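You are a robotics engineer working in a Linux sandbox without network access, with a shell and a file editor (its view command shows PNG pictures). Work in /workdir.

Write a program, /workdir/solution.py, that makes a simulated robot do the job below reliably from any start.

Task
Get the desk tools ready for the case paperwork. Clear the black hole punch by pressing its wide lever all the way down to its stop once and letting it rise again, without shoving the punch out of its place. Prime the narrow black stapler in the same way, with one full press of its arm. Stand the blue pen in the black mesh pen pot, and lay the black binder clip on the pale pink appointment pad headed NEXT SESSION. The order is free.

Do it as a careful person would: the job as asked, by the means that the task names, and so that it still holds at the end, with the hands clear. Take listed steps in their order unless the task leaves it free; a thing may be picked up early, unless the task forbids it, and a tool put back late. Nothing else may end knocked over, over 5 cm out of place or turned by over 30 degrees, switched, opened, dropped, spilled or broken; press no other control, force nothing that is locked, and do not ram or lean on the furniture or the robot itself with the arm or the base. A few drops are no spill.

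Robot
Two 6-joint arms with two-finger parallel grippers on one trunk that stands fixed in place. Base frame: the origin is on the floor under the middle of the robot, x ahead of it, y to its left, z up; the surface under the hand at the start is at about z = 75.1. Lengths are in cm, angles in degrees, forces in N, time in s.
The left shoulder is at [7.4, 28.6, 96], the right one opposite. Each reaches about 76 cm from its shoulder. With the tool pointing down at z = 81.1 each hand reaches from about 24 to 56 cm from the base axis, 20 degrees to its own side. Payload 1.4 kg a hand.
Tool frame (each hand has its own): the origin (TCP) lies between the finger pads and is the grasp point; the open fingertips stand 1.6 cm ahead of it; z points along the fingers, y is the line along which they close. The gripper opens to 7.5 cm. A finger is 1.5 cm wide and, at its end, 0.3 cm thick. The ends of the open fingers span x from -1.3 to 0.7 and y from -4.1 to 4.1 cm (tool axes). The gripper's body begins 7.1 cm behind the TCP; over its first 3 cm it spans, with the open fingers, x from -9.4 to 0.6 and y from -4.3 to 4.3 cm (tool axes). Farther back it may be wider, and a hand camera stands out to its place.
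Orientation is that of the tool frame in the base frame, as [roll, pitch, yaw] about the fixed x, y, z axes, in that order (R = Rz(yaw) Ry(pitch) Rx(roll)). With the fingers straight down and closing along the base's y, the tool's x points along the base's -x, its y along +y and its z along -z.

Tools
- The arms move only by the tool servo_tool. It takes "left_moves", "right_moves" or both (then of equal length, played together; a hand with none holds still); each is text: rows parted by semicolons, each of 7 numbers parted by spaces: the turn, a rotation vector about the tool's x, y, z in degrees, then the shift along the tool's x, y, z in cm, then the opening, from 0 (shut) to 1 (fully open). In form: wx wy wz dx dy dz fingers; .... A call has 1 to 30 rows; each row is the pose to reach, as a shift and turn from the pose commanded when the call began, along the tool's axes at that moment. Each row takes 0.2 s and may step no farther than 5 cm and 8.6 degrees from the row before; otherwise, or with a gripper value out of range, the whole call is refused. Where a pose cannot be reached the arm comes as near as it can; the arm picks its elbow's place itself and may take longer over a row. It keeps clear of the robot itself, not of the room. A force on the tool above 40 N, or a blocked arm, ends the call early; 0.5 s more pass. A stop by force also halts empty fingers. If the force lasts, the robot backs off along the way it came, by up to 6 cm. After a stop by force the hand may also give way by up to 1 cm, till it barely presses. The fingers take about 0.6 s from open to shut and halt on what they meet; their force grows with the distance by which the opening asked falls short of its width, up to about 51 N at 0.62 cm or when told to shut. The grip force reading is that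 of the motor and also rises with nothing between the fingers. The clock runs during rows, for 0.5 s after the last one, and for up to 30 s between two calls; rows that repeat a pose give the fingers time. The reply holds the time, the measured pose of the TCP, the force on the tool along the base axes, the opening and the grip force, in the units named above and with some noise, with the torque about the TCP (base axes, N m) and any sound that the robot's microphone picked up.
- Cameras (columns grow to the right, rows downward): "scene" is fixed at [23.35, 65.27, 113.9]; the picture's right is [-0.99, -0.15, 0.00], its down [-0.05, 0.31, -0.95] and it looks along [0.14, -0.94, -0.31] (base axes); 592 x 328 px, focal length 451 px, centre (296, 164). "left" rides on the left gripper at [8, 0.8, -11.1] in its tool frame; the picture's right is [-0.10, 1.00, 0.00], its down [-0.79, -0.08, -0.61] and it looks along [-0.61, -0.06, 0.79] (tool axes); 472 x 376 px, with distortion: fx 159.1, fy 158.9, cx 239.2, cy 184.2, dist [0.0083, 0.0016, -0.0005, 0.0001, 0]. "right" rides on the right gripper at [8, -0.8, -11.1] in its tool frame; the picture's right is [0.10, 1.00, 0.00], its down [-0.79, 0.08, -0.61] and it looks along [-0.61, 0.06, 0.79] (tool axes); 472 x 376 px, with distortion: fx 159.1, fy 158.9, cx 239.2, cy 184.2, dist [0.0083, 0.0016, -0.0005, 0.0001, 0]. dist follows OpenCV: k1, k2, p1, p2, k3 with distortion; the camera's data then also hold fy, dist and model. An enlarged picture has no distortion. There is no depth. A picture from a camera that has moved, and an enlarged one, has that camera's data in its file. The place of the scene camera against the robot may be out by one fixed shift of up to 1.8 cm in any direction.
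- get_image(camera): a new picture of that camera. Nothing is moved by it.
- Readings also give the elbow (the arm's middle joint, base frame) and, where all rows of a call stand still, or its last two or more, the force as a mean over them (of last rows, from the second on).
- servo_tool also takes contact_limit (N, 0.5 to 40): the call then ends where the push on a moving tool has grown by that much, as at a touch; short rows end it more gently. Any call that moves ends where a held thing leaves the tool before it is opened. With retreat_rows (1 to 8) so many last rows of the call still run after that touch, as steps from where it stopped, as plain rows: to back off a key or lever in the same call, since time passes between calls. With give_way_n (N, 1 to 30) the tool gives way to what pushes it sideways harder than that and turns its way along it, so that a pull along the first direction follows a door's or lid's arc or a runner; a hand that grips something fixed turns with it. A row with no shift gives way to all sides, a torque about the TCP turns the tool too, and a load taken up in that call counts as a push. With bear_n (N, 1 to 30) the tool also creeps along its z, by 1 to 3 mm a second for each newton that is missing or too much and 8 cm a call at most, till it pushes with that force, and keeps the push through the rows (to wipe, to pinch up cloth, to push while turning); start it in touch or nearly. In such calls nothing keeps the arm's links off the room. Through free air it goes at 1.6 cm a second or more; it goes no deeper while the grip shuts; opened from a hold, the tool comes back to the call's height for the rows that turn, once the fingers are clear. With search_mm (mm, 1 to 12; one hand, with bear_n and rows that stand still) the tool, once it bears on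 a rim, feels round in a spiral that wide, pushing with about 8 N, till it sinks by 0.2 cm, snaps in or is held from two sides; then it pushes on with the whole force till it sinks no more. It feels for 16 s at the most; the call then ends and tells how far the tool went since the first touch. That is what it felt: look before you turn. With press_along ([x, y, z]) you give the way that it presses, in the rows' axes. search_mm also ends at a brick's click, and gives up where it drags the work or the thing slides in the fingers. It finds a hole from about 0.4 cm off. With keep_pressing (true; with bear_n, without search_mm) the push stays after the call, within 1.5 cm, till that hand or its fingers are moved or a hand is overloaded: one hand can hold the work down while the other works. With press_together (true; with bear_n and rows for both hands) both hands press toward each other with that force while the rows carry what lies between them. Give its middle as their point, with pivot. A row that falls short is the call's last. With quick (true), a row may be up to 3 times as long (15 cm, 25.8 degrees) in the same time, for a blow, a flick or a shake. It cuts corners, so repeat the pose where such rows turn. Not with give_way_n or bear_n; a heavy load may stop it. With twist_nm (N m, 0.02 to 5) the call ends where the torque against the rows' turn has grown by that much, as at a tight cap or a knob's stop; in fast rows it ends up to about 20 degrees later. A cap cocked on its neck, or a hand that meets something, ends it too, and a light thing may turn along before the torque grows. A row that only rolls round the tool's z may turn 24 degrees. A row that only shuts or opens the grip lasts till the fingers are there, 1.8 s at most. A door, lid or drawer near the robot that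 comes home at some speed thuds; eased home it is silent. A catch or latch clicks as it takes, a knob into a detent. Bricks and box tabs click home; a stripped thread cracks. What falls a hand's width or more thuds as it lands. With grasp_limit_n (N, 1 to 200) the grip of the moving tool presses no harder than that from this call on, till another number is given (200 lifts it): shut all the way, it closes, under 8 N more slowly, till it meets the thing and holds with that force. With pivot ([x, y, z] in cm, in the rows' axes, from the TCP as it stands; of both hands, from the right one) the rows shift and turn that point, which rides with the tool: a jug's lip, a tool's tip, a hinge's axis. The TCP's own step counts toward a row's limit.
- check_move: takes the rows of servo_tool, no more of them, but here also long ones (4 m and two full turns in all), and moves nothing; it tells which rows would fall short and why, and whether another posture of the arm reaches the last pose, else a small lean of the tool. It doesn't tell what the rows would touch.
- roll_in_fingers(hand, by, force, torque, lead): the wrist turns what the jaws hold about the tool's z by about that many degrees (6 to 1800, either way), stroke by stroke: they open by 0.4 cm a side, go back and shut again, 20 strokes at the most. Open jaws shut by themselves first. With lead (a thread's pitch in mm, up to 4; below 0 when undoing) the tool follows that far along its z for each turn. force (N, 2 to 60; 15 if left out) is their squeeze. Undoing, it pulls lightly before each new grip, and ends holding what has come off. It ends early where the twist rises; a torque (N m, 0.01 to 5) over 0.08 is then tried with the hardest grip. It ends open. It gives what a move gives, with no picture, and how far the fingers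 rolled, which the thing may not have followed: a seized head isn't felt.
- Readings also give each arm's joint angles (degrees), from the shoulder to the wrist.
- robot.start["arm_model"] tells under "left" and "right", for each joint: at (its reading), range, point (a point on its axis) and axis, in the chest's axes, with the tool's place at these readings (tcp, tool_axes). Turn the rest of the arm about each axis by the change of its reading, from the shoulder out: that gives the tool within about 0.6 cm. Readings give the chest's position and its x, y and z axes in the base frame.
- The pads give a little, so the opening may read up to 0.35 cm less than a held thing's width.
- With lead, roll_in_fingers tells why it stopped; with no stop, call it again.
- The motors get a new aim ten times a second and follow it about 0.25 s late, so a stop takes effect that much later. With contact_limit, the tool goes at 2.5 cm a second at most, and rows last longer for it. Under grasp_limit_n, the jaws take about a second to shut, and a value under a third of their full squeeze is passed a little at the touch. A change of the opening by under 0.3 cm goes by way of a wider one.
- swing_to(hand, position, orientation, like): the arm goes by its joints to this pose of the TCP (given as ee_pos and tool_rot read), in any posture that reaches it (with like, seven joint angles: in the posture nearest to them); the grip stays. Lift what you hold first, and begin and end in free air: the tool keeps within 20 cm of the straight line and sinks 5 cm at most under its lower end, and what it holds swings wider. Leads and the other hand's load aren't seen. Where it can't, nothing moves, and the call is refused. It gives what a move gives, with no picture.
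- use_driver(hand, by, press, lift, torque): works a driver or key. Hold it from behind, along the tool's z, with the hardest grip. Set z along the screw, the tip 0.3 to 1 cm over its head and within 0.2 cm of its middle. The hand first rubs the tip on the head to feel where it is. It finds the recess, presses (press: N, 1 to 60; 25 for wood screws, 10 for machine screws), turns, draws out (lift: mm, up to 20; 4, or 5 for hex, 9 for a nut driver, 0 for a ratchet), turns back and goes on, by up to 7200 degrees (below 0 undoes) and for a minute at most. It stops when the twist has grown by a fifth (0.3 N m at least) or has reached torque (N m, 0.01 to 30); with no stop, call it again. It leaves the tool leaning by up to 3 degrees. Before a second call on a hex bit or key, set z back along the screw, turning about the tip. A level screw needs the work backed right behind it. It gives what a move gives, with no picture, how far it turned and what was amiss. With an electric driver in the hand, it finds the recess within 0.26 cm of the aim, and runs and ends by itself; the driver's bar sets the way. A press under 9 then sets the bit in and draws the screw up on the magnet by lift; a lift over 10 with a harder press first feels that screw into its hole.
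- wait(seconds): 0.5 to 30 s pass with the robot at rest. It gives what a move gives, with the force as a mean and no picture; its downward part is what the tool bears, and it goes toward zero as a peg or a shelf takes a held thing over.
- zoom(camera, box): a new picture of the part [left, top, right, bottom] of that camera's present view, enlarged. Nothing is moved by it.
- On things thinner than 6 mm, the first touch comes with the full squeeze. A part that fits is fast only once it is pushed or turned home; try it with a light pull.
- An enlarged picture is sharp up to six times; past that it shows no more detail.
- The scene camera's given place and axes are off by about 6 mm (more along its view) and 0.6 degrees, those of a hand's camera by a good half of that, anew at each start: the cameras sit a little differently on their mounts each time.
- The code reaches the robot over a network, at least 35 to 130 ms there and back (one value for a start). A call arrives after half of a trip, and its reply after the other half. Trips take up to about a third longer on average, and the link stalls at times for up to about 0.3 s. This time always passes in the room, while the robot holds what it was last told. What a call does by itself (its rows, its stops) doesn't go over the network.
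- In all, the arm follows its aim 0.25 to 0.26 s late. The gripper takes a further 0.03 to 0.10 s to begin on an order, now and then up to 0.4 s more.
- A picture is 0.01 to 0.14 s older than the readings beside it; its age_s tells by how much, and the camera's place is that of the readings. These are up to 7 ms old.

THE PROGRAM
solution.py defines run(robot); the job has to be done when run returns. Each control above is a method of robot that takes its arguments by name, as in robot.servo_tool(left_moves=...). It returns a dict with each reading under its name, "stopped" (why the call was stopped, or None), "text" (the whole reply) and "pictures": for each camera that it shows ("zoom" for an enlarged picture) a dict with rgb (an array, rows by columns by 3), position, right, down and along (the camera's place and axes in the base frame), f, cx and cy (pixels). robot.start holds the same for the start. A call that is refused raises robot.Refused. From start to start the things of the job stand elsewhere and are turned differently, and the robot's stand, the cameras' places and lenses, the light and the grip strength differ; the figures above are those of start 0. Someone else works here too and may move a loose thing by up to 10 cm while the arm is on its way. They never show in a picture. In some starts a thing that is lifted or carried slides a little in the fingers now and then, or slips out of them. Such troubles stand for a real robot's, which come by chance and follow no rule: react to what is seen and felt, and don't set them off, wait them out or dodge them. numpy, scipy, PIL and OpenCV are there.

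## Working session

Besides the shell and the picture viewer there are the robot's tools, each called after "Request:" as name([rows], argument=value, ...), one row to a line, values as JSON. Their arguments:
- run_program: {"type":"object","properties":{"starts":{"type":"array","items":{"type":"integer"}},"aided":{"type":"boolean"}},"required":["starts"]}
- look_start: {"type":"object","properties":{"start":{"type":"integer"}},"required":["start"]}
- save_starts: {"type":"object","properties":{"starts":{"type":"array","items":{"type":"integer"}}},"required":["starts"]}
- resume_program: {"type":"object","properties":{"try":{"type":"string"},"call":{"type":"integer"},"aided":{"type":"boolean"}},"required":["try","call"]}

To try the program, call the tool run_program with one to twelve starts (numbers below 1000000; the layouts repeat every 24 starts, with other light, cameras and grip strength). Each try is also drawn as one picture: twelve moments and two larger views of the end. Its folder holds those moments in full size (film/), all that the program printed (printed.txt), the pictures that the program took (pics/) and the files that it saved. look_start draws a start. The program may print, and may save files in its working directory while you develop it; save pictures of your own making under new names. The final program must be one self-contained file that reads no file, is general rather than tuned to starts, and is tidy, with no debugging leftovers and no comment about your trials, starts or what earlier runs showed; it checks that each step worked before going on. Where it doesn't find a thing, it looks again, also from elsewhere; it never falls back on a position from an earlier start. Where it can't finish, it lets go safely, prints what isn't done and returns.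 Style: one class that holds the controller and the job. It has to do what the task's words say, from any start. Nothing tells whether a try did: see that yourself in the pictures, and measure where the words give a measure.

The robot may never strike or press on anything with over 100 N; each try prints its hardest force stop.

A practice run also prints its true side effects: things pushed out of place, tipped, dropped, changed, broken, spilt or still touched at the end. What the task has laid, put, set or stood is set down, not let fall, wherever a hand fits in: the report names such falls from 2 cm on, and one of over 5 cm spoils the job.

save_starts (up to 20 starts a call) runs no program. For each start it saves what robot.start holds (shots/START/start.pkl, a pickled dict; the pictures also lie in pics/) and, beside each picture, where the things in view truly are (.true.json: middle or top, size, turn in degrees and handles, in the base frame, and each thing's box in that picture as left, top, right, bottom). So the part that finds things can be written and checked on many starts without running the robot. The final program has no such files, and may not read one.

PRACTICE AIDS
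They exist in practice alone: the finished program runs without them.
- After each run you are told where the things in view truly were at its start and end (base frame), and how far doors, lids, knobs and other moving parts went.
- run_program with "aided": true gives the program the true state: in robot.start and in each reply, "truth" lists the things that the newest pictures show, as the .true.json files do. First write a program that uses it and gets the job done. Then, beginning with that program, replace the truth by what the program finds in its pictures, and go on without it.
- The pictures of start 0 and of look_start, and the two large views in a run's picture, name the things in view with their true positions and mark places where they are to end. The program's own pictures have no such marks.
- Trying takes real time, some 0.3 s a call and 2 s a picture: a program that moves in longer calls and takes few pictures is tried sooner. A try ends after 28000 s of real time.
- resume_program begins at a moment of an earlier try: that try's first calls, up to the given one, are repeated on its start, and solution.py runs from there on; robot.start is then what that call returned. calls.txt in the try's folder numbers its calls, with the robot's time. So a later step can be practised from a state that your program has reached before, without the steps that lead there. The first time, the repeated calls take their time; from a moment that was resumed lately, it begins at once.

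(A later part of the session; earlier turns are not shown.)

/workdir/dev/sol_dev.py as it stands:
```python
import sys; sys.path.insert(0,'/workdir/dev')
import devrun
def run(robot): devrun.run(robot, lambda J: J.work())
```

```bash
cd /workdir && cat src/d_motion.py src/e_job.py
```

```text
    # ---------------------------------------------------------------- motion

    def spheres(self, hand, tool, gap=None):
        """Centres and radii of the spheres around a hand: first its fingers, then the rest."""
        finger = FINGER_SPHERES + (0, (self.gap(hand) if gap is None else gap) / 2, 0, 0)
        spheres = np.vstack([finger, finger * (1, -1, 1, 1), HAND_SPHERES])
        return apply(tool, spheres[:, :3]), spheres[:, 3]

    def surroundings(self, hand, ignore=()):
        """What a hand has to keep clear of: the things, the other arm and all that is not bare desk."""
        names = [name for name, thing in self.things.items() if thing.anchor is not None and not thing.hand]
        other = OTHER[hand]
        centres, radii = self.spheres(other, self.tool(other))
        centres = np.vstack([centres[::3], np.linspace(centres[-1], self.reading[f"{other}_elbow"], 6)])
        radii = np.r_[radii[::3], [6] * 6] + 3
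        if other in ignore:
            centres, radii = centres[:1], -np.inf
        cluttered = (self.free_desk(names) < 0.1).astype(np.uint8)
        cluttered = cv2.dilate(cv2.morphologyEx(cluttered, cv2.MORPH_OPEN, np.ones((5, 5))), np.ones((9, 9)))
        return SimpleNamespace(
            boxes={name: np.linalg.inv(self.frame(name)) for name in names if name not in ignore},
            centres=centres, radii=radii, heights=UNKNOWN_HEIGHT * cluttered)

    def free_desk(self, without):
        """For each cell, the distance to the edge of the bare desk, were the named things not there."""
        bare = self.bare > 0
        for name in without:
            bare |= self.box_distance(name, apply(np.linalg.inv(self.frame(name)), self.cells + (0, 0, 0.5))) < 2.5
        bare = cv2.morphologyEx(bare.astype(np.uint8), cv2.MORPH_CLOSE, np.ones((3, 3)))
        return CELL * cv2.distanceTransform(np.pad(bare, 1), cv2.DIST_L2, 5)[1:-1, 1:-1]

    @staticmethod
    def at_cells(grid, points):
        index = np.clip(np.round((points[:, :2] - WORK_AREA[0]) / CELL).astype(int), 0, np.array(grid.shape) - 1)
        return grid[index[:, 0], index[:, 1]]

    @staticmethod
    def box_distance(name, points):
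        points = points[..., None, :]
        outside = np.maximum(np.maximum(BOXES[name][:, 0] - points, points - BOXES[name][:, 1]), 0)
        if name == "pot":
            outside[..., 0], outside[..., 1] = np.maximum(np.hypot(points[..., 0], points[..., 1]) - POT_RADIUS, 0), 0
        return np.linalg.norm(outside, axis=-1).min(-1)

    def clearance(self, hand, tool, around, gap=None, load=None):
        """Least distance from a hand at this pose, and from the points of its load, to anything else.
        The fingers and the load may come down to the desk."""
        centres, radii = self.spheres(hand, tool, gap)
        body = slice(-len(HAND_SPHERES), None)
        least = (centres[body, 2] - radii[body] - DESK - self.at_cells(around.heights, centres[body])).min()
        if (centres[:, 0] - radii).min() < BEAM[1, 0] + 6:
            read = apply(self.as_read(hand, tool) @ np.linalg.inv(tool), centres)
            least = min(least, (self.box_distance("beam", read) - radii).min() - BEAM_MARGIN)
        if load is not None:
            centres, radii = np.vstack([centres, apply(tool, load)]), np.r_[radii, np.full(len(load), SPINE_RADIUS)]
        distances = [self.box_distance(name, apply(into, centres)) for name, into in around.boxes.items()]
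        distances.append((np.linalg.norm(centres[:, None] - around.centres, axis=2) - around.radii).min(1))
        return min(least, (np.min(distances, axis=0) - radii).min())

    def held(self, hand):
        return next((name for name, thing in self.things.items() if thing.hand == hand), None)

    def grip(self, name):
        """Pose of a held thing in the frame of its tool."""
        return np.linalg.inv(self.tool(self.things[name].hand)) @ self.frame(name)

    def load(self, hand):
        """Points along what a hand holds, in the frame of its tool."""
        name = self.held(hand)
        return name and apply(self.grip(name), SPINE[name])

    def within_reach(self, hand, tool, margin=3.0):
        return self.inverse(hand, tool)[1] > margin

    def play(self, hand, path, pace=1.0, opening=None, **options):
        """Take the tool through true poses that lie closely together, pace of them to a row."""
        if opening is not None:
            self.opening[hand] = opening / FULL_GAP
        path = [self.tool(hand)] + list(path)
        last = len(path) - 1
        count = int(np.ceil(last / pace)) + (2 if last > pace else 0)
        speeds = np.minimum(np.minimum(np.arange(count), np.arange(count)[::-1]) + 1, 2.5)
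        rows = []
        for mark in last * np.cumsum(speeds) / speeds.sum():
            index = min(int(mark), last - 1)
            step = np.linalg.inv(path[index]) @ path[index + 1]
            rows.append(self.as_read(hand, path[index] @ nudge((mark - index) * np.r_[step[:3, 3], turn_vector(step)])))
        rows.append(rows[-1])
        origin = self.read_pose[hand]
        for first in range(0, len(rows), 30):
            steps = [np.linalg.inv(origin) @ row for row in rows[first:first + 30]]
            self.servo(hand, [np.r_[turn_vector(step), step[:3, 3]] for step in steps], **options)
            if self.reading["stopped"]:
                break
            origin = origin @ steps[-1]

    def servo(self, hand, rows, **options):
        """One call of the arm's controller; rows are turns and shifts from the pose last commanded."""
        text = "; ".join(" ".join(f"{value:.3f}" for value in (*row, self.opening[hand])) for row in rows)
        before = self.read_pose[hand]
        self.take_reading(self.robot.servo_tool(**{f"{hand}_moves": text}, **options))
        shift, angle = gap_between(before, self.read_pose[hand])
        self.loosen_play(hand, shift + angle / 3)

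    def shift(self, hand, step, rows):
        """Move the aim of a tool by a step in the base frame, whatever the tool may rest on."""
        step = self.read_pose[hand][:3, :3].T @ step
        self.servo(hand, [np.r_[0, 0, 0, part * step] for part in np.r_[np.linspace(0, 1, rows)[1:], 1]])

    def glide(self, hand, goal, pace=1.0, opening=None):
        """Straight move through free air."""
        self.play(hand, straight(self.tool(hand), goal), pace, opening)
        self.check_not_stopped()

    def check_not_stopped(self):
        if self.reading["stopped"]:
            raise RuntimeError(f"a move was stopped: {self.reading['stopped']}")

    def settle(self, hand, goal, tolerance=0.15):
        """Move straight to a pose and take out the sag and the lag of the soft joints."""
        for _ in range(4):
            self.glide(hand, goal)
            shift, angle = gap_between(self.tool(hand), goal)
            if shift > 3:
                raise RuntimeError(f"the {hand} hand is held up")
            if shift < tolerance and angle < 1.5:
                break

    def lower(self, hand, goal, leeway):
        """Go down gently until the tool is at the goal or rests lightly on something close above it."""
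        self.glide(hand, goal, 0.6)
        short = self.tool(hand)[2, 3] - goal[2, 3]
        for _ in range(5):
            if short < 0.12:
                break
            step = min(short, 0.7)
            self.glide(hand, raised(goal, short - step), 0.6)
            before, short = short, self.tool(hand)[2, 3] - goal[2, 3]
            if before - short < 0.25 * step:
                self.shift(hand, (0, 0, step), 3)
                break
        if short > leeway:
            raise RuntimeError(f"the {hand} hand met something on its way down")

    def set_opening(self, hand, opening, **options):
        self.opening[hand] = opening / FULL_GAP
        self.servo(hand, np.zeros((3, 6)), **options)

    def swing(self, hand, start, goal):
        """Poses along the way on which all joints turn evenly."""
        first, last = self.inverse(hand, start)[0], self.inverse(hand, goal)[0]
        shift, angle = gap_between(start, goal)
        parts = np.linspace(0, 1, int(max(abs(last - first).max() / 2.2, 1.15 * shift, angle / 2.4)) + 2)
        poses = [self.forward(hand, first + part * (last - first))[0] for part in parts]
        slips = [np.linalg.inv(near) @ true for near, true in ((poses[0], start), (poses[-1], goal))]
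        slips = [np.r_[slip[:3, 3], turn_vector(slip)] for slip in slips]
        return [tool @ nudge(slips[0] + part * (slips[1] - slips[0])) for tool, part in zip(poses[1:], parts[1:])]

    def route(self, hand, goal):
        """A clear way to a pose: up as far as needed, across, and down."""
        start, around, load = self.tool(hand), self.surroundings(hand), self.load(hand)
        gap = max(self.gap(hand), self.opening[hand] * FULL_GAP)
        near = np.linalg.norm(start[:2, 3] - goal[:2, 3]) < 8
        floor = DESK + (3.0 if near else POT_HEIGHT + 2.5)

        def lowest(tool):
            centres, radii = self.spheres(hand, tool, gap)
            return min((centres[:, 2] - radii).min(), np.inf if load is None else apply(tool, load)[:, 2].min())

        def lifted(tool, level):
            for height in np.arange(max(level - lowest(tool), 0), 0, -1):
                if self.within_reach(hand, raised(tool, height), 1):
                    return raised(tool, height)
            return tool

        def clear(path):
            return all(self.clearance(hand, tool, around, gap, load) > needed and lowest(tool) > DESK + 1.5
                       for tool in path[::2])

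        needed = min(2.0, self.clearance(hand, goal, around, gap, load) - 0.3)
        middle = tool_pose((36, 14 * SIDE[hand], DESK + 25), -25 * SIDE[hand], 15)
        for stops, level in product(([], [middle]), floor + np.arange(0, 17, 2)):
            corners = [lifted(start, level), *stops, lifted(goal, level)]
            across = [tool for a, b in zip(corners, corners[1:]) for tool in self.swing(hand, a, b)]
            if clear(across):
                return straight(start, corners[0]) + across + straight(corners[-1], goal)
        raise RuntimeError(f"no clear way for the {hand} arm")

    def travel(self, hand, goal, opening=None):
        if opening is not None:
            self.opening[hand] = opening / FULL_GAP
        self.play(hand, self.route(hand, goal), 2.2)
        self.check_not_stopped()

    def park(self, hand):
        goal = tool_pose((27, 41 * SIDE[hand], DESK + 24), 10 * SIDE[hand], 5)
        if gap_between(self.tool(hand), goal)[0] > 3:
            self.travel(hand, goal)

    def viewpoint(self, hand, target, swerve, slant, distance):
        """Pose from which a hand's camera sees a target, slant degrees off the vertical and swerve
        degrees off the arm's direction; None if the hand cannot go there."""
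        heading = bearing(target - ARM_BASE * (1, SIDE[hand], 1)) + swerve
        sight = self.mount[hand][:3, 3] + distance * turn((0, -VIEW_ANGLE, 0))[:, 2]
        tool = tool_pose(target, heading, slant - VIEW_ANGLE, sight)
        if self.within_reach(hand, tool) and self.clearance(hand, tool, self.surroundings(hand), FULL_GAP) > 2.5:
            return tool
        return None

    # ---------------------------------------------------------------- finding things

    def missing(self):
        return [name for name, thing in self.things.items() if thing.anchor is None]

    def use(self, hand):
        self.park(OTHER[hand])

    def survey(self, hand):
        """Look over the desk from several places, which also shows the errors of the arm."""
        target = np.array([44, 4 if hand == "left" else -12, DESK])
        mounted = False
        for view in (None, (-30, 38, 38), (0, 26, 36), (30, 38, 38)):
            if view:
                goal = self.viewpoint(hand, target, view[0] * SIDE[hand], *view[1:])
                if goal is None:
                    continue
                self.travel(hand, goal, FULL_GAP)
            mounted = mounted or self.look_at_fingers(hand)
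            self.look(hand, self.missing())

    def visit(self, target, swerves=(0, -30, 30)):
        """Bring the cameras of the free hands to see a point from one side after another."""
        hands = sorted(SIDE, key=lambda hand: np.linalg.norm(target - ARM_BASE * (1, SIDE[hand], 1)))
        for hand, swerve in product(hands, swerves):
            if not self.held(hand):
                self.use(hand)
                goals = (self.viewpoint(hand, target, swerve, slant, distance)
                         for slant, distance in product((15, 25, 35, 45), (30, 36, 42)))
                goal = next((goal for goal in goals if goal is not None), None)
                if goal is not None:
                    self.travel(hand, goal, FULL_GAP)
                    yield hand

    def forget(self, name):
        thing = self.things[name]
        if thing.anchor is not None:
            thing.last_place = np.r_[self.frame(name)[:2, 3], DESK]
        thing.anchor = thing.hand = None

    def find(self, name, *cameras):
        """Search for a thing anew: with these cameras, around its last place, then all over the desk."""
        self.forget(name)
        last = self.things[name].last_place
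        visits = [] if last is None else [self.visit(last)]
        visits += [self.visit(np.array([x, y, DESK]), (0,)) for x, y in LOOKOUTS]
        if not any(name in self.look(camera, [name]) for camera in chain(cameras, *visits, ["scene"])):
            raise RuntimeError(f"the {name} is nowhere to be seen")

    def know(self, *names):
        for name in names:
            if name in self.missing():
                self.find(name)

    def margin_on_pad(self, points):
        """How far some points stay within the outline of the pad."""
        if self.things["pad"].anchor is None:
            return -np.inf
        return (EXTENT["pad"][1] - abs(apply(np.linalg.inv(self.frame("pad")), points)))[:, :2].min()

    def stays_put(self, name, *cameras):
        """Measure a thing from close by; if it has been moved, find it again and tell so."""
        before = self.frame(name)
        if not any(self.look_closely(camera, name) for camera in cameras):
            self.find(name, *cameras)
            return False
        shift, angle = gap_between(before, self.frame(name))
        return shift < 1.5 and (angle < 12 or name == "pot")

    def look_at_held_pen(self, hand, *watchers):
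        """Find how the pen sits in the fingers, in which it may have turned and slid."""
        tool, grip = self.tool(hand), self.grip("pen")
        region = np.vstack([self.bounds("pen", 4), self.bounds("pot", 1)])
        views = [self.snap(hand)] + [self.snap(camera, region) for camera in watchers]
        slips = np.array(list(product(np.arange(-60, 101, 2.5), np.arange(-3, 3.1, 0.5))))
        frames = np.array([tool @ pose((0, 0, 1), (0, -angle, 0)) @ pose((0, 0, -1)) @ grip @ pose((slide, 0, 0))
                           for angle, slide in slips])
        votes = sum(self.barrel_votes(view, frames) for view in views)
        best = np.argmax(votes - np.abs(slips) @ (0.025, 0.2))
        if votes[best] < 1:
            raise RuntimeError("the pen is not to be seen in the fingers")
        self.put("pen", frames[best], hand, (0.4, 0.05, 0.2, 0, 3, 1))
        for view in views:
            camera, placed = self.placed(view, self.state, ["pen"])
            fits = {"pen": self.edges(view, "pen", camera, placed["pen"], self.visible(view, "pen"), 1.0),
                    "pot": view.camera != hand and self.follow(view, "pot", 2)}
            self.absorb(view, {name: fit for name, fit in fits.items() if fit})

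    # ---------------------------------------------------------------- planning

    def easiest(self, hand, options, around, gap, load=None, lift=HOVER):
        """The least awkward of some (cost, pose) options that a hand can come down to."""
        best = np.inf, None
        for cost, tool in sorted(options, key=first):
            if cost >= best[0]:
                break
            margin = min(self.inverse(hand, raised(tool, height))[1] for height in (0, lift))
            room = self.clearance(hand, tool, around, gap, load) if margin > 3 else -1
            cost += max(0, 14 - margin) / 8 + max(0, 2.5 - room)
            cost += sum(2 for failed in self.failed if np.less(gap_between(tool, failed), (2, 8)).all())
            if room > 0.4 and cost < best[0]:
                best = cost, tool
        return best

    @staticmethod
    def outward(hand, point):
        return bearing(point - ARM_BASE * (1, SIDE[hand], 1))

    def plan_press(self, name):
        """Hand and pose with which the shut fingertips just touch a lever."""
        point = apply(self.frame(name), LEVERS[name][1])
        plans = []
        for hand in SIDE:
            options = [(abs(pitch - 10) / 10 + abs(swerve) / 30,
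                        tool_pose(point - (0, 0, 2), self.outward(hand, point) + swerve, pitch, (0, 0, TIP)))
                       for pitch, swerve in product(range(0, 31, 5), range(-30, 31, 15))]
            around = self.surroundings(hand, (name, OTHER[hand]))
            cost, tool = self.easiest(hand, options, around, 0, lift=HOVER + 2)
            plans.append((cost + 0.3 * (hand == "left"), hand, tool))
        cost, hand, tool = min(plans, key=first)
        if tool is None:
            self.forget(name)
            raise RuntimeError(f"no hand can get at the {name}")
        return hand, raised(tool, 2)

    @staticmethod
    def grasps(name, final):
        """Ways to take a lying thing: the pose of the thing in the tool, and for each of them the
        poses of the tool at the thing, leaning more or less to the side, with their costs. For the
        pot the pen is taken by an end, with its length on the side of the camera, so that it hangs
        down once the hand tips up."""
        if name == "clip":
            ways = product(((-0.2, 0, 0), (-0.2, 180, 0)), np.arange(-10 if final else -35, 46, 5))
        elif final:
            ways = product(((-5.0, 180, 0), (4.5, 0, 0.3)), np.arange(-25, 16, 5))
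        else:
            ways = product([(x, way, abs(x) / 5) for x in (-5, -2.5, 0, 2.5, 4.5) for way in (0, 180)], range(-20, 41, 10))
        loose = LOOSE[name]
        for (along, way, cost), pitch in ways:
            upright = tool_pose((along, 0, loose.height + 0.6 * abs(np.sin(np.radians(pitch)))), way, pitch, (0, 0, TIP))
            options = []
            for lean in loose.leans:
                tool = pose((0, 0, 0.5), (lean, 0, 0)) @ pose((0, 0, -0.5)) @ upright
                tips = apply(tool, mirrored(*FINGER[:4] + (0, loose.width / 2, 0)))
                options.append((cost + (pitch / 30) ** 2 + 2 * (lean / loose.leans[-1]) ** 2,
                                raised(tool, loose.height * (lean == 0) - tips[:, 2].min())))
            yield np.linalg.inv(upright), options

    def easiest_grasp(self, name, hand, frame, options, around):
        return self.easiest(hand, [(cost, frame @ tool) for cost, tool in options], around, LOOSE[name].opening)

    @staticmethod
    def laid(name, grip, point, heading, tilt):
        """Pose of a tool that lays a thing with its middle at a point, tipped by tilt degrees."""
        level = bearing((-grip[2, 2], -grip[0, 2]))
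        spine = apply(grip, SPINE[name])
        tool = tool_pose(point, heading, level + tilt, spine.mean(0))
        lowest = min(apply(tool, spine)[:, 2].min() - SPINE_RADIUS, apply(tool, FINGER)[:, 2].min())
        return raised(tool, point[2] + 0.05 - lowest)

    def plan_release(self, name, hand, grip):
        """Cost and pose of the tool at which a thing that is held like this is at its goal."""
        home = self.frame(LOOSE[name].home)[:3, 3]
        outward, options = self.outward(hand, home), []
        around = self.surroundings(hand, (name, "pad", OTHER[hand]))
        if name == "clip":
            for short, swerve, tilt in product((0, 1.5), range(-45, 46, 15), range(-10, 31, 5)):
                point = home + turn((0, 0, outward)) @ (-short, 0, PAD_HEIGHT)
                options.append((short / 2 + abs(swerve) / 45 + (tilt / 15) ** 2,
                                self.laid(name, grip, point, outward + swerve, tilt)))
            return self.easiest(hand, options, around, LOOSE[name].opening, apply(grip, SPINE[name]))
        near, foot = sorted(apply(grip, SPINE[name][[0, -1]]), key=np.linalg.norm)
        for lean, swerve in product(range(-10, 26, 5), range(-45, 46, 15)):
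            pitch = 90 - bearing((foot - near)[::2]) - lean
            point = home + turn((0, 0, outward + swerve)) @ (-4 * np.tan(np.radians(lean)), 0, POT_FLOOR + 0.2)
            options.append((((lean - 12) / 12) ** 2 + abs(swerve) / 45 + max(0, pitch - 60) / 15,
                            tool_pose(point, outward + swerve, pitch, foot)))
        return self.easiest(hand, options, around, LOOSE[name].opening, lift=POT_HEIGHT + 3)

    def plan_direct(self, name, frame, around, known):
        """The easiest way to take a thing from this pose straight to its goal: cost, hand, pose of
        the tool and grip. What it costs to release each grip is kept in known."""
        best = np.inf, None, None, None
        for hand, (index, (grip, options)) in product(SIDE, enumerate(self.final_grasps[name])):
            if options[0][0] + known.get((hand, index), 0) < best[0]:
                cost, tool = self.easiest_grasp(name, hand, frame, options, around[hand])
                if cost < best[0]:
                    if (hand, index) not in known:
                        known[hand, index] = self.plan_release(name, hand, grip)[0]
                    best = min(best, (cost + known[hand, index], hand, tool, grip), key=first)
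        return best

    def plan_aside(self, name, hand, grip, known=None):
        """Cost and pose of the tool that lays a thing on the bare desk. With known (see plan_direct)
        the cost counts in the way from there to the goal."""
        around = {side: self.surroundings(side, (name, OTHER[side])) for side in SIDE}
        room, spine = self.free_desk(()), apply(grip, SPINE[name])
        spots = self.cells[::5, ::5][room[::5, ::5] > 4]
        here = self.frame(name)[:3, 3]
        options = [(np.linalg.norm(spot - here) / 40 + abs(swerve) / 120 + (tilt / 20) ** 2, spot, swerve, tilt)
                   for spot in spots for swerve in range(-90, 91, 30) for tilt in (0, -15, 15, -30, 30)]
        best, tried = (np.inf, None), 0
        for cost, spot, swerve, tilt in sorted(options, key=first):
            if cost + 1.5 > best[0] or tried > 250:
                break
            tool = self.laid(name, grip, spot, self.outward(hand, spot) + swerve, tilt)
            if self.at_cells(room, apply(tool, spine)).min() < 3:
                continue
            cost, tool = self.easiest(hand, [(cost, tool)], around[hand], LOOSE[name].opening, spine)
            if known is not None and cost < best[0]:
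                cost, tried = cost + self.plan_direct(name, flattened(tool @ grip), around, known)[0], tried + 1
            if cost < best[0]:
                best = cost, tool
        return best

    def plan_pick(self, name):
        """Hand and grasp for a loose thing: for its goal, or else for laying it in a handier place."""
        frame, known = self.frame(name), {}
        under = ("pad",) if frame[2, 3] > DESK + PAD_HEIGHT / 2 else ()
        around = {hand: self.surroundings(hand, (name, OTHER[hand], *under)) for hand in SIDE}
        plans = [self.plan_direct(name, frame, around, known)]
        for hand in SIDE if plans[0][0] > AWKWARD else ():
            cost, tool, grip = min(((*self.easiest_grasp(name, hand, frame, options, around[hand]), grip)
                                    for grip, options in self.grasps(name, False)), key=first)
            if tool is not None:
                plans.append((cost + self.plan_aside(name, hand, grip, known)[0] + 1.5, hand, tool, grip))
        cost, hand, tool, grip = min(plans, key=first)
        if not np.isfinite(cost):
            self.forget(name)
            raise RuntimeError(f"no hand can take the {name} to the {LOOSE[name].home}")
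        self.things[name].direct, self.things[name].planned_grip = cost == plans[0][0], grip
        return hand, tool
```

```bash
cd /workdir && cat src/f_steps.py; cat dev/devrun.py dev/plans.sh dev/summ.py
```

```text
    # ---------------------------------------------------------------- the steps of the job

    def approach(self, name, plan, heights, opening=None):
        """Come down over the pose that plan() gives at a thing, and look at the thing from each of
        the heights. Where it has been moved, plan anew. Returns the hand and that pose."""
        for _ in range(5):
            hand, goal = plan()
            self.aim = goal
            on_thing = np.linalg.inv(self.frame(name)) @ goal
            self.use(hand)
            self.travel(hand, raised(goal, heights[0]), opening)
            for height in heights:
                self.settle(hand, raised(self.frame(name) @ on_thing, height), 0.3)
                if not self.stays_put(name, hand):
                    break
            else:
                return hand, self.frame(name) @ on_thing
        raise RuntimeError(f"the {name} is not found where it should be")

    def rise(self, hand, height=HOVER, pace=1.0):
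        tool = self.tool(hand)
        heights = [up for up in np.arange(height, 0, -1) if self.within_reach(hand, raised(tool, up), 1)]
        if heights:
            self.glide(hand, raised(tool, heights[0]), pace)

    def press(self, name):
        """Push a lever down with the shut fingertips until it gives no more, and let it rise."""
        if name in self.pressed:
            return True
        self.know(name)
        hand, touch = self.approach(name, lambda: self.plan_press(name), (HOVER, 2.5), 5.0)
        hinge, handle, full_turn = LEVERS[name]
        place = self.frame(name)
        stroke = place[:3, :3] @ (turn((0, full_turn, 0)) @ (handle - hinge) - (handle - hinge))
        self.set_opening(hand, 0)
        self.settle(hand, raised(touch, 1.0))
        levels, ordered = [self.tool(hand)[2, 3]], np.zeros(3)
        while name not in self.pressed and len(levels) < 22:
            part = (touch[2, 3] - levels[-1]) / -stroke[2]
            load = self.reading[f"{hand}_ft_force"][2]
            if part > 0.55 and (load > MOST_PRESS or len(levels) > 3 and levels[-3] - levels[-1] < 0.16):
                self.pressed.add(name)
            elif part > 1.9 or load > MOST_PRESS or self.reading["stopped"]:
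                break
            else:
                step = np.r_[np.clip(part + 0.3, 0, 1) * stroke[:2] - ordered[:2], -0.6]
                self.shift(hand, step, 3)
                ordered += step
                levels.append(self.tool(hand)[2, 3])
        self.shift(hand, (0, 0, 1) - ordered, 16)
        self.opening[hand] = 5.0 / FULL_GAP
        self.settle(hand, raised(touch, HOVER), 1)
        if name not in self.pressed:
            raise RuntimeError(f"the lever of the {name} was not felt to reach its stop")
        if not self.stays_put(name, hand):
            print(f"The {name} has shifted.")
        return True

    def check_hold(self, hand, name):
        if abs(self.gap(hand) - LOOSE[name].width) > 0.6:
            raise RuntimeError(f"the {name} is not in the {hand} hand")

    def pick(self, name):
        loose, thing = LOOSE[name], self.things[name]
        hand, goal = self.approach(name, lambda: self.plan_pick(name), (HOVER, 2.5), loose.opening)
        self.settle(hand, raised(goal, 2.0))
        self.lower(hand, raised(goal, -loose.further), loose.further + 0.9)
        self.set_opening(hand, 0, grasp_limit_n=GRIP_FORCE)
        self.check_hold(hand, name)
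        thing.taken_at = self.tool(hand)
        miss = (goal - thing.taken_at)[:2, 3] @ thing.taken_at[:2, :3]
        self.put(name, thing.taken_at @ pose(miss * (1, 0, 1)) @ thing.planned_grip, hand, np.zeros(6))
        self.rise(hand)
        self.check_hold(hand, name)
        if name == "pen":
            self.look_at_held_pen(hand)

    def lay_down(self, hand, goal, level):
        """Set the load of a hand down on a surface, let go and come up."""
        name = self.held(hand)
        self.settle(hand, raised(goal, 2.0), 0.3)
        self.check_hold(hand, name)
        self.lower(hand, goal, 1.5)
        self.set_opening(hand, LOOSE[name].opening)
        self.put(name, flattened(self.frame(name), level))
        self.rise(hand)

    def set_aside(self, hand, handy):
        """Lay the load of a hand on the bare desk: if asked, where it is handy for its goal, and
        for want of other room back where it was taken."""
        name = self.held(hand)
        goals = (self.plan_aside(name, hand, self.grip(name), known)[1] for known in [{}] * handy + [None])
        self.aim = goal = next((goal for goal in goals if goal is not None), self.things[name].taken_at)
        self.use(hand)
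        self.travel(hand, raised(goal, HOVER))
        self.lay_down(hand, goal, DESK)

    def release_pose(self, name):
        hand = self.things[name].hand
        goal = self.plan_release(name, hand, self.grip(name))[1]
        if goal is None:
            self.things[name].direct = False
            raise RuntimeError(f"held like this, the {name} cannot get to the {LOOSE[name].home}")
        return hand, goal

    def lay_clip(self):
        hand, goal = self.approach("pad", lambda: self.release_pose("clip"), (HOVER,))
        self.lay_down(hand, goal, DESK + PAD_HEIGHT)

    def watch(self, hand, target):
        """Bring a hand's camera to see a point from the side; tells whether it could."""
        goals = (self.viewpoint(hand, target, swerve, slant, distance)
                 for swerve, slant, distance in product((0, -20, 20), (60, 50), (45, 40, 50)))
        goal = next((goal for goal in goals if goal is not None), None)
        if goal is not None and gap_between(self.tool(hand), goal)[0] > 3:
            self.travel(hand, goal, FULL_GAP)
        return goal is not None

    def stand_pen(self):
        """Hang the pen over the pot, watched from two sides, lower it to the floor and let go."""
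        hand, goal = self.release_pose("pen")
        above = POT_HEIGHT + 3
        for _ in range(5):
            if gap_between(self.tool(hand), raised(goal, above))[0] > 3:
                self.use(hand)
                self.travel(hand, raised(goal, above))
            self.settle(hand, raised(goal, above), 0.4)
            middle = self.frame("pot")[:3, 3] + (0, 0, POT_HEIGHT)
            watchers = [OTHER[hand]] * self.watch(OTHER[hand], middle) + ["scene"]
            self.check_hold(hand, "pen")
            steady = self.stays_put("pot", *watchers)
            if steady:
                self.look_at_held_pen(hand, *watchers)
            goal = self.release_pose("pen")[1]
            shift, angle = gap_between(self.tool(hand), raised(goal, above))
            if steady and shift < 2 and angle < 12:
                break
        else:
            raise RuntimeError("the pen does not come to hang over the pot")
        pot, self.aim = self.frame("pot"), goal
        self.settle(hand, raised(goal, above - 1.5), 0.3)
        self.settle(hand, raised(goal, 2.0), 0.3)
        self.check_hold(hand, "pen")
        self.look(watchers[0], ["pot"])
        if gap_between(pot, self.frame("pot"))[0] > 2:
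            self.rise(hand, above)
            raise RuntimeError("the pot is no longer around the pen")
        self.lower(hand, goal, 1.8)
        self.set_opening(hand, LOOSE["pen"].opening)
        self.put("pen", self.frame("pen"))
        self.glide(hand, raised(self.tool(hand) @ pose((0, 0, -5)), 3))

    def clip_is_home(self):
        """Whether the clip is seen to lie on the pad."""
        if self.things["clip"].hand or self.margin_on_pad([self.frame("clip")[:3, 3]]) < -1:
            return False
        for hand in self.visit(self.frame("pad")[:3, 3]):
            if self.look_closely(hand, "pad") and self.look_closely(hand, "clip"):
                return self.margin_on_pad(apply(self.frame("clip"), SHAPES["clip"][0][1][0])) > 0
        self.find("pad")
        self.find("clip")
        return False

    def pen_is_home(self):
        """Whether two pictures from different sides agree on a pen that stands in the pot."""
        if self.things["pen"].hand or self.things["pen"].lying:
            return False
        votes = []
        for camera in chain(islice(self.visit(self.frame("pot")[:3, 3], (-30, 30, 0)), 4), ["scene"]):
            if self.look_closely(camera, "pot"):
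                view = self.snap(camera, self.bounds("pot", 3, 5))
                votes.append(self.barrel_votes(view, self.frame("pot") @ PENS_IN_POT))
                if len(votes) > 1 and np.sort(votes, axis=0)[-2].max() > 1.2:
                    return True
        self.find("pot")
        self.find("pen")
        return False

    def deliver(self, name):
        """One move of a loose thing, to its goal or to a handier place; tells if it is at its goal."""
        self.know(LOOSE[name].home, name)
        if self.clip_is_home() if name == "clip" else self.pen_is_home():
            return True
        thing = self.things[name]
        if not thing.hand:
            self.pick(name)
        if not thing.direct:
            self.set_aside(thing.hand, True)
        elif name == "clip":
            self.lay_clip()
        else:
            self.stand_pen()
        return False

    def recover(self):
        """After a trouble: note what has failed or left the fingers, and bring the hands up."""
        if self.aim is not None:
            self.failed.append(self.aim)
            self.aim = None
        for hand in SIDE:
            name = self.held(hand)
            if name and abs(self.gap(hand) - LOOSE[name].width) > 0.6:
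                self.forget(name)
            if not self.held(hand) and self.opening[hand] == 0:
                self.set_opening(hand, self.gap(hand) + 2.5)
            if self.tool(hand)[2, 3] < DESK + POT_HEIGHT + 5:
                self.rise(hand)

    def persist(self, step, *arguments, tries):
        """Repeat a step until it tells that it is done."""
        troubled = False
        for _ in range(tries):
            try:
                if troubled:
                    troubled = False
                    self.recover()
                if step(*arguments):
                    return True
            except (RuntimeError, self.robot.Refused) as trouble:
                print(f"Trouble: {trouble}.")
                troubled = True
        return False

    def get_bearings(self):
        self.survey("left")
        self.park("left")
        self.survey("right")
        return True

    def clear_hands(self):
        for hand in SIDE:
            if self.held(hand):
                self.set_aside(hand, False)
        for hand in SIDE:
            self.park(hand)
        return True

    def work(self):
        self.persist(self.get_bearings, tries=2)
        done = {name: self.persist(self.press, name, tries=3) or name in self.pressed for name in LEVERS}
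        for name in ("clip", "pen", "clip"):
            if done.get(name, True):
                done[name] = self.persist(self.deliver, name, tries=9)
                if not done[name]:
                    self.persist(self.clear_hands, tries=3)
        self.persist(self.clear_hands, tries=3)
        for name in done:
            if not done[name]:
                print(f"Not done: {JOBS[name]}.")


def run(robot):
    DeskJob(robot).work()
import sys,pickle,time,os,traceback,importlib
import numpy as np,cv2
import job
from job import *
import models
np.set_printoptions(precision=2,suppress=True,linewidth=200)
def tposes(T):
    P=models.poses(T)
    if 'clip' in P:
        a=np.radians(P['clip'][2]);P['clip'][:2]-=1.5*np.array([np.cos(a),np.sin(a)])
    return P
class Rec:
    def __init__(s,robot):
        s.r=robot;s.start=robot.start;s.log=[];s.Refused=robot.Refused;s.truth={}
        s.note(robot.start)
    def note(s,rep):
        for t in rep.get('truth',[]) or []: s.truth[t['name']]=t
    def __getattr__(s,name):
        f=getattr(s.r,name)
        def g(**k):
            rep=f(**k);s.log.append((name,k,rep));s.note(rep);return rep
        return g
class Replay:
    class Refused(Exception): pass
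        s.start,s.calls=pickle.load(open(path,'rb'));s.i=0
    def __getattr__(s,name):
        def g(**k):
            if s.i>=len(s.calls): raise SystemExit('replay ended')
            n,kk,rep=s.calls[s.i];s.i+=1
            if n!=name: raise SystemExit(f'replay differs at {s.i}: {n} vs {name}')
            return rep
        return g
COL=dict(punch=(0,255,0),stapler=(255,255,0),pot=(0,255,255),pad=(255,0,255),pen=(0,128,255),clip=(0,0,255),left=(255,255,255),right=(255,255,255))
class Dev(DeskJob):
    out='.';verbose=1
    def __init__(s,robot):
        s.npic=0;s.t0=time.process_time();super().__init__(robot)
    def develop(s,camera,picture):
        v=super().develop(camera,picture);v.rgb=picture['rgb'];s.last=v;return v
    def absorb(s,view,edges,*a):
        r=super().absorb(view,edges,*a)
        cam,fr=s.placed(view,s.state,edges)
        before={n:getattr(s.edges(view,n,cam,fr[n],s.visible(view,n),0.3),'support',0) for n in edges}
        s.overlay(view,r)
        if s.verbose:
            P=tposes(list(s.robot.truth.values()));o=[]
            for n in edges:
                t=f'{n}{"" if n in r else "(x)"} {before[n]:.2f}'
                if n in P and s.things[n].lying:
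                    f=s.frame(n);d=f[:2,3]-P[n][:2];m=180 if n=='pad' else 360;da=(bearing(f[:3,0])-P[n][2]+m/2)%m-m/2
                    t+=f' [{d[0]:.1f} {d[1]:.1f} {0 if n=="pot" else da:.0f}]'
                o.append(t)
            print(f'  pic{s.npic-1} c{len(s.robot.log)} {view.camera} f{view.focal[0]:.0f}:',' | '.join(o))
        return r
    def overlay(s,view,seen):
        im=cv2.resize(np.ascontiguousarray(view.rgb[:,:,::-1]),None,fx=2,fy=2,interpolation=cv2.INTER_CUBIC)
        names=[n for n in SHAPES if s.things[n].anchor is not None]+([view.camera] if view.camera in SIDE else [])
        cam,fr=s.placed(view,s.state,names)
        for n in names:
            if (fr[n][:3,3]-cam[:3,3])@cam[:3,2]<4: continue
            pts,_=s.outline(view,cam,fr[n],s.layers(n)[0][1],4 if n in seen else 10)
            if len(pts):
                for p in s.project(view,cam,apply(fr[n],pts)): 
                    if abs(p).max()<5000: cv2.circle(im,(int(p[0]*2+1),int(p[1]*2+1)),1,COL[n],-1)
        cv2.putText(im,f'{s.npic} {view.camera}',(5,25),0,0.8,(0,255,255),2)
        cv2.imwrite(f'{s.out}/ov{s.npic:02d}.jpg',im,[1,85]);s.npic+=1
    def servo(s,hand,rows,**k):
        super().servo(hand,rows,**k)
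        if s.verbose>1 or s.reading['stopped']:
            r=s.reading;t=s.tool(hand)
            print(f'   c{len(s.robot.log)} t{r["clock"]} {hand} n{len(rows)} at',t[:3,3],'read',r[f'{hand}_ee_pos'],'F',r[f'{hand}_ft_force'],'gap',s.gap(hand),r['stopped'] or '')
    def barrel_votes(s,view,frames):
        v=super().barrel_votes(view,frames);print(f'  votes {view.camera} {v.max():.1f} n{len(frames)}')
        if len(frames)==len(PENS_IN_POT):
            s.things['pen'].anchor=frames[v.argmax()];s.overlay(view,['pen'])
        return v
    def lower(s,hand,goal,*a):
        try: super().lower(hand,goal,*a)
        finally: print(f'  lower c{len(s.robot.log)} off',s.tool(hand)[:3,3]-goal[:3,3],'F',s.reading[f'{hand}_ft_force'])
    def shift(s,hand,step,rows):
        super().shift(hand,step,rows);print(f'{s.tool(hand)[2,3]:.2f}/{s.reading[f"{hand}_ft_force"][2]:.0f}',end=' ' if rows<5 else '\n')
    def report(s):
        for h in SIDE: print(h,'arm',s.state[s.slot['arm',h]],'mount',s.state[s.slot['mount',h]])
        print('cpu',time.process_time()-s.t0,'calls',len(s.robot.log))
def run(robot,body):
    rec=Rec(robot);J=Dev(rec);keep=sys.stdout;sys.stdout=open('log.txt','w',buffering=1)
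    try: body(J)
    except Exception: traceback.print_exc(file=sys.stdout);print(traceback.format_exc()[-300:],file=keep)
    finally:
        pickle.dump((rec.start,rec.log),open('log.pkl','wb'));J.report();sys.stdout=keep
def replay(folder,body,verbose=1):
    rec=Rec(Replay(folder+'/log.pkl'));J=Dev(rec);J.verbose=verbose;J.out='/workdir/view/rp';os.makedirs(J.out,exist_ok=True)
    try: body(J)
    except SystemExit as e: print(e)
    return J

def trace(name):
    f=getattr(DeskJob,name)
    def g(s,*a,**k):
        t=time.process_time();plan=name.startswith('plan') or name=='release_pose'
        if not plan: print(f'> {name}',*[x for x in a if isinstance(x,(str,bool))],f'c{len(s.robot.log)}')
        r=f(s,*a,**k)
        if plan:
            T=r[1];print(f'  {name}',a[0],r[0],T[:3,3],'heading %.0f pitch %.0f lean %.0f'%(bearing(T[:3,1])-90,np.degrees(np.arcsin(-T[2,0])),np.degrees(np.arcsin(T[2,1]))),s.inverse(r[0],T)[0].round(),f'{time.process_time()-t:.1f}s',s.things[a[0]].direct)
        if name in('pick','look_at_held_pen'):
            n=s.held('left') or s.held('right');h=s.things[n].hand;G=s.grip(n);T=s.robot.truth.get({'pen':'pen','clip':'binder clip'}[n],{})
            print('  gap',s.gap(h),'grip',G[:3,3],'angle %.0f'%bearing((-G[2,2],-G[0,2])),'est',apply(s.frame(n),(0,0,0.5) if n=='pen' else (1.5,0,0.85)),'true',T.get('centre'),T.get('tilt'))
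        return r
    setattr(Dev,name,g)
for n in 'survey find press pick set_aside lay_clip stand_pen clip_is_home pen_is_home recover plan_pick plan_press release_pose look_at_held_pen'.split(): trace(n)
(OMP_NUM_THREADS=1 python3 t9.py 0 12 > /tmp/a.txt &  OMP_NUM_THREADS=1 python3 t9.py 12 24 > /tmp/b.txt; wait); cat /tmp/a.txt /tmp/b.txt | grep -v "plan_press stapler" | sed 's/array//g; s/  */ /g; s/heading /h/; s/pitch /p/; s/lean /l/; s/plan_pick//; s/RuntimeError.*//; s/True//; s/False/STAGE/' | awk '/^layout/{printf "\n%s", $2; next} /press punch/{printf " %s", $3; next} {gsub(/\[[^]]*\] h/,"h"); gsub(/\[[^]]*\]/,""); printf " |%s",$0}' | sed 's/  */ /g'
import sys,glob,re
for f in sorted(glob.glob(f'/workdir/runs/{sys.argv[1]}_start*/log.txt'),key=lambda f:int(re.search(r'start(\d+)',f)[1])):
    n=int(re.search(r'start(\d+)',f)[1]);o=[]
    for l in open(f):
        l=l.strip()
        if m:=re.match(r'> (find|set_aside|recover) ?(\w*).* c(\d+)',l): o.append(f'{m[1].upper()} {m[2]}@{m[3]}')
        elif m:=re.match(r'(plan_pick|plan_press|release_pose) (\w+) (\w)\w+ .* pitch (\S+) lean (\S+) .* (\w+)$',l):
            t=f'{m[2][:3]}{"" if m[1]!="release_pose" else ">"}:{m[3]} p{m[4]}'+(f' l{m[5]}' if m[5] not in('0','-0') else '')
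            o.append(t)
        elif m:=re.search(r'lower c\d+ off \[(.*)\] F \[(.*)\]',l): o.append(f'({m[1].split()[2]}/{float(m[2].split(",")[2]):.0f}N)')
        elif re.match(r'\d\d\.\d\d/',l) and 'lower' not in l:
            p=l.split();o.append(f'[{len(p)} {p[-2]}]' if len(p)>2 else l)
        elif l.startswith(('Trouble','Not done','The ','Traceback')) or 'stopped' in l or 'Error' in l: o.append('!!'+l[:110])
        elif m:=re.match(r'cpu (\d+).* calls (\d+)',l): o.append(f'cpu{m[1]}')
        elif m:=re.search(r'pic(\d+) .*(pen|clip|punch|stapler|pot|pad) \S+ \[(\S+) (\S+) (\S+)\]',l):
            for k in re.finditer(r'(pen|clip|punch|stapler|pot|pad) \S+ \[(\S+) (\S+) (\S+)\]',l):
                if max(abs(float(k[2])),abs(float(k[3])))>3 or abs(float(k[4]))>12: o.append(f'??pic{m[1]} {k[0]}')
    out=[]
    for t in o:
        if not out or out[-1]!=t: out.append(t)
    print(f'{n}(L{n%24}):',' '.join(out)[:int(sys.argv[2]) if len(sys.argv)>2 else 900])
```

```bash
cd /workdir && cp dev/sol_dev.py solution.py && cat dev/t22.py dev/t24.py dev/t20.py dev/t9.py | head -150
```

```text
import sys,devrun
from devrun import *
orig=Dev.absorb
def absorb(s,view,edges,*a):
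    r=orig(s,view,edges,*a)
    if 'pad' in edges and view.focal[0]>250:
        cam,fr=s.placed(view,s.state,['pad'])
        e=s.edges(view,'pad',cam,fr['pad'],s.visible(view,'pad'),0.9)
        flat=(e.pixels-view.centre)/view.focal
        rays=np.c_[flat,np.ones(len(flat))]@cam[:3,:3].T
        z=apply(fr['pad'],e.points)[:,2]
        P=cam[:3,3]+rays*((z-cam[2,3])/rays[:,2])[:,None]
        L=apply(np.linalg.inv(fr['pad']),P)
        o=[]
        for ax,h in((0,6.35),(1,4.5)):
            for sg in(-1,1):
                m=(abs(e.points[:,ax]-sg*h)<0.01)&(abs(e.points[:,1-ax])<(4,6)[ax])
                o.append((round(float(np.median(L[m,ax])),2),round(float(np.median(e.points[m,2])),1)) if m.any() else None)
        print('PAD',o)
    return r
Dev.absorb=absorb
J=devrun.replay('/workdir/runs/011_start1',lambda J:J.work(),0)
print([ (t['name'],t.get('size')) for t in J.robot.truth.values()])
# recognise one thing in every recorded picture, with nothing else known
import sys,devrun,glob
from devrun import *
name=sys.argv[1]
for folder in sys.argv[2:]:
    start,calls=pickle.load(open(f'/workdir/runs/{folder}/log.pkl','rb'))
    rec=Rec(Replay(f'/workdir/runs/{folder}/log.pkl'));J=Dev(rec);out=[]
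    for i,(n,k,rep) in enumerate(calls[:36]):
        rec.note(rep)
        if n=='servo_tool': J.take_reading(rep)
        else:
            v=J.develop(k['camera'],list(rep['pictures'].values())[0])
            if n=='zoom' and not J.desk_tint: continue
            if n=='zoom' and i==0: J.desk_tint={};continue
            P=tposes(list(rec.truth.values()))
            fits=J.recognise(v,name)
            if fits or n=='get_image': out.append(f'c{i+1}{k["camera"][0]}{"z" if n=="zoom" else ""}:'+','.join(f'{np.linalg.norm(f.frame[:2,3]-P[name][:2]):.0f}/{f.support:.2f}' for f in fits[:4]))
    print(folder,' '.join(out))
import sys,devrun
from devrun import *
J=devrun.replay('/workdir/runs/'+sys.argv[1],lambda J:J.work(),2)
# offline planning test on all layouts with true poses
import sys
from devrun import *
from summ import truth
os.chdir('/workdir')
for i in range(int(sys.argv[1]),int(sys.argv[2])):
    s=pickle.load(open(f'shots/{i}/start.pkl','rb'));T=list(truth(i).values());P=tposes(T)
    J=Dev(Rec(SimpleNamespace(start=s,Refused=Exception)))
    for n in P: J.put(n,lying(*P[n]))
    c=J.cells[...,:2]-P['punch'][:2];u=c@np.array([-.707,.707])
    J.bare[:]=np.where(u<19,1,-1)
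    for n in P: J.bare[J.box_distance(n,apply(np.linalg.inv(J.frame(n)),J.cells+(0,0,.5)))<1]=-1
    print('layout',i,{n:P[n].round() for n in('pen','pot','clip','pad') if n in P})
    for f,n in((J.plan_press,'stapler'),(J.plan_press,'punch'),(J.plan_pick,'clip'),(J.plan_pick,'pen')):
        try:
            h,g=f(n)
            if n in LOOSE and J.things[n].direct:
                c,T=J.plan_release(n,h,J.things[n].planned_grip);print('     release %.1f'%c,T[:3,3],'heading %.0f pitch %.0f'%(bearing(T[:3,1])-90,np.degrees(np.arcsin(-T[2,0]))))
        except Exception as e: print('  FAIL',n,repr(e))
```

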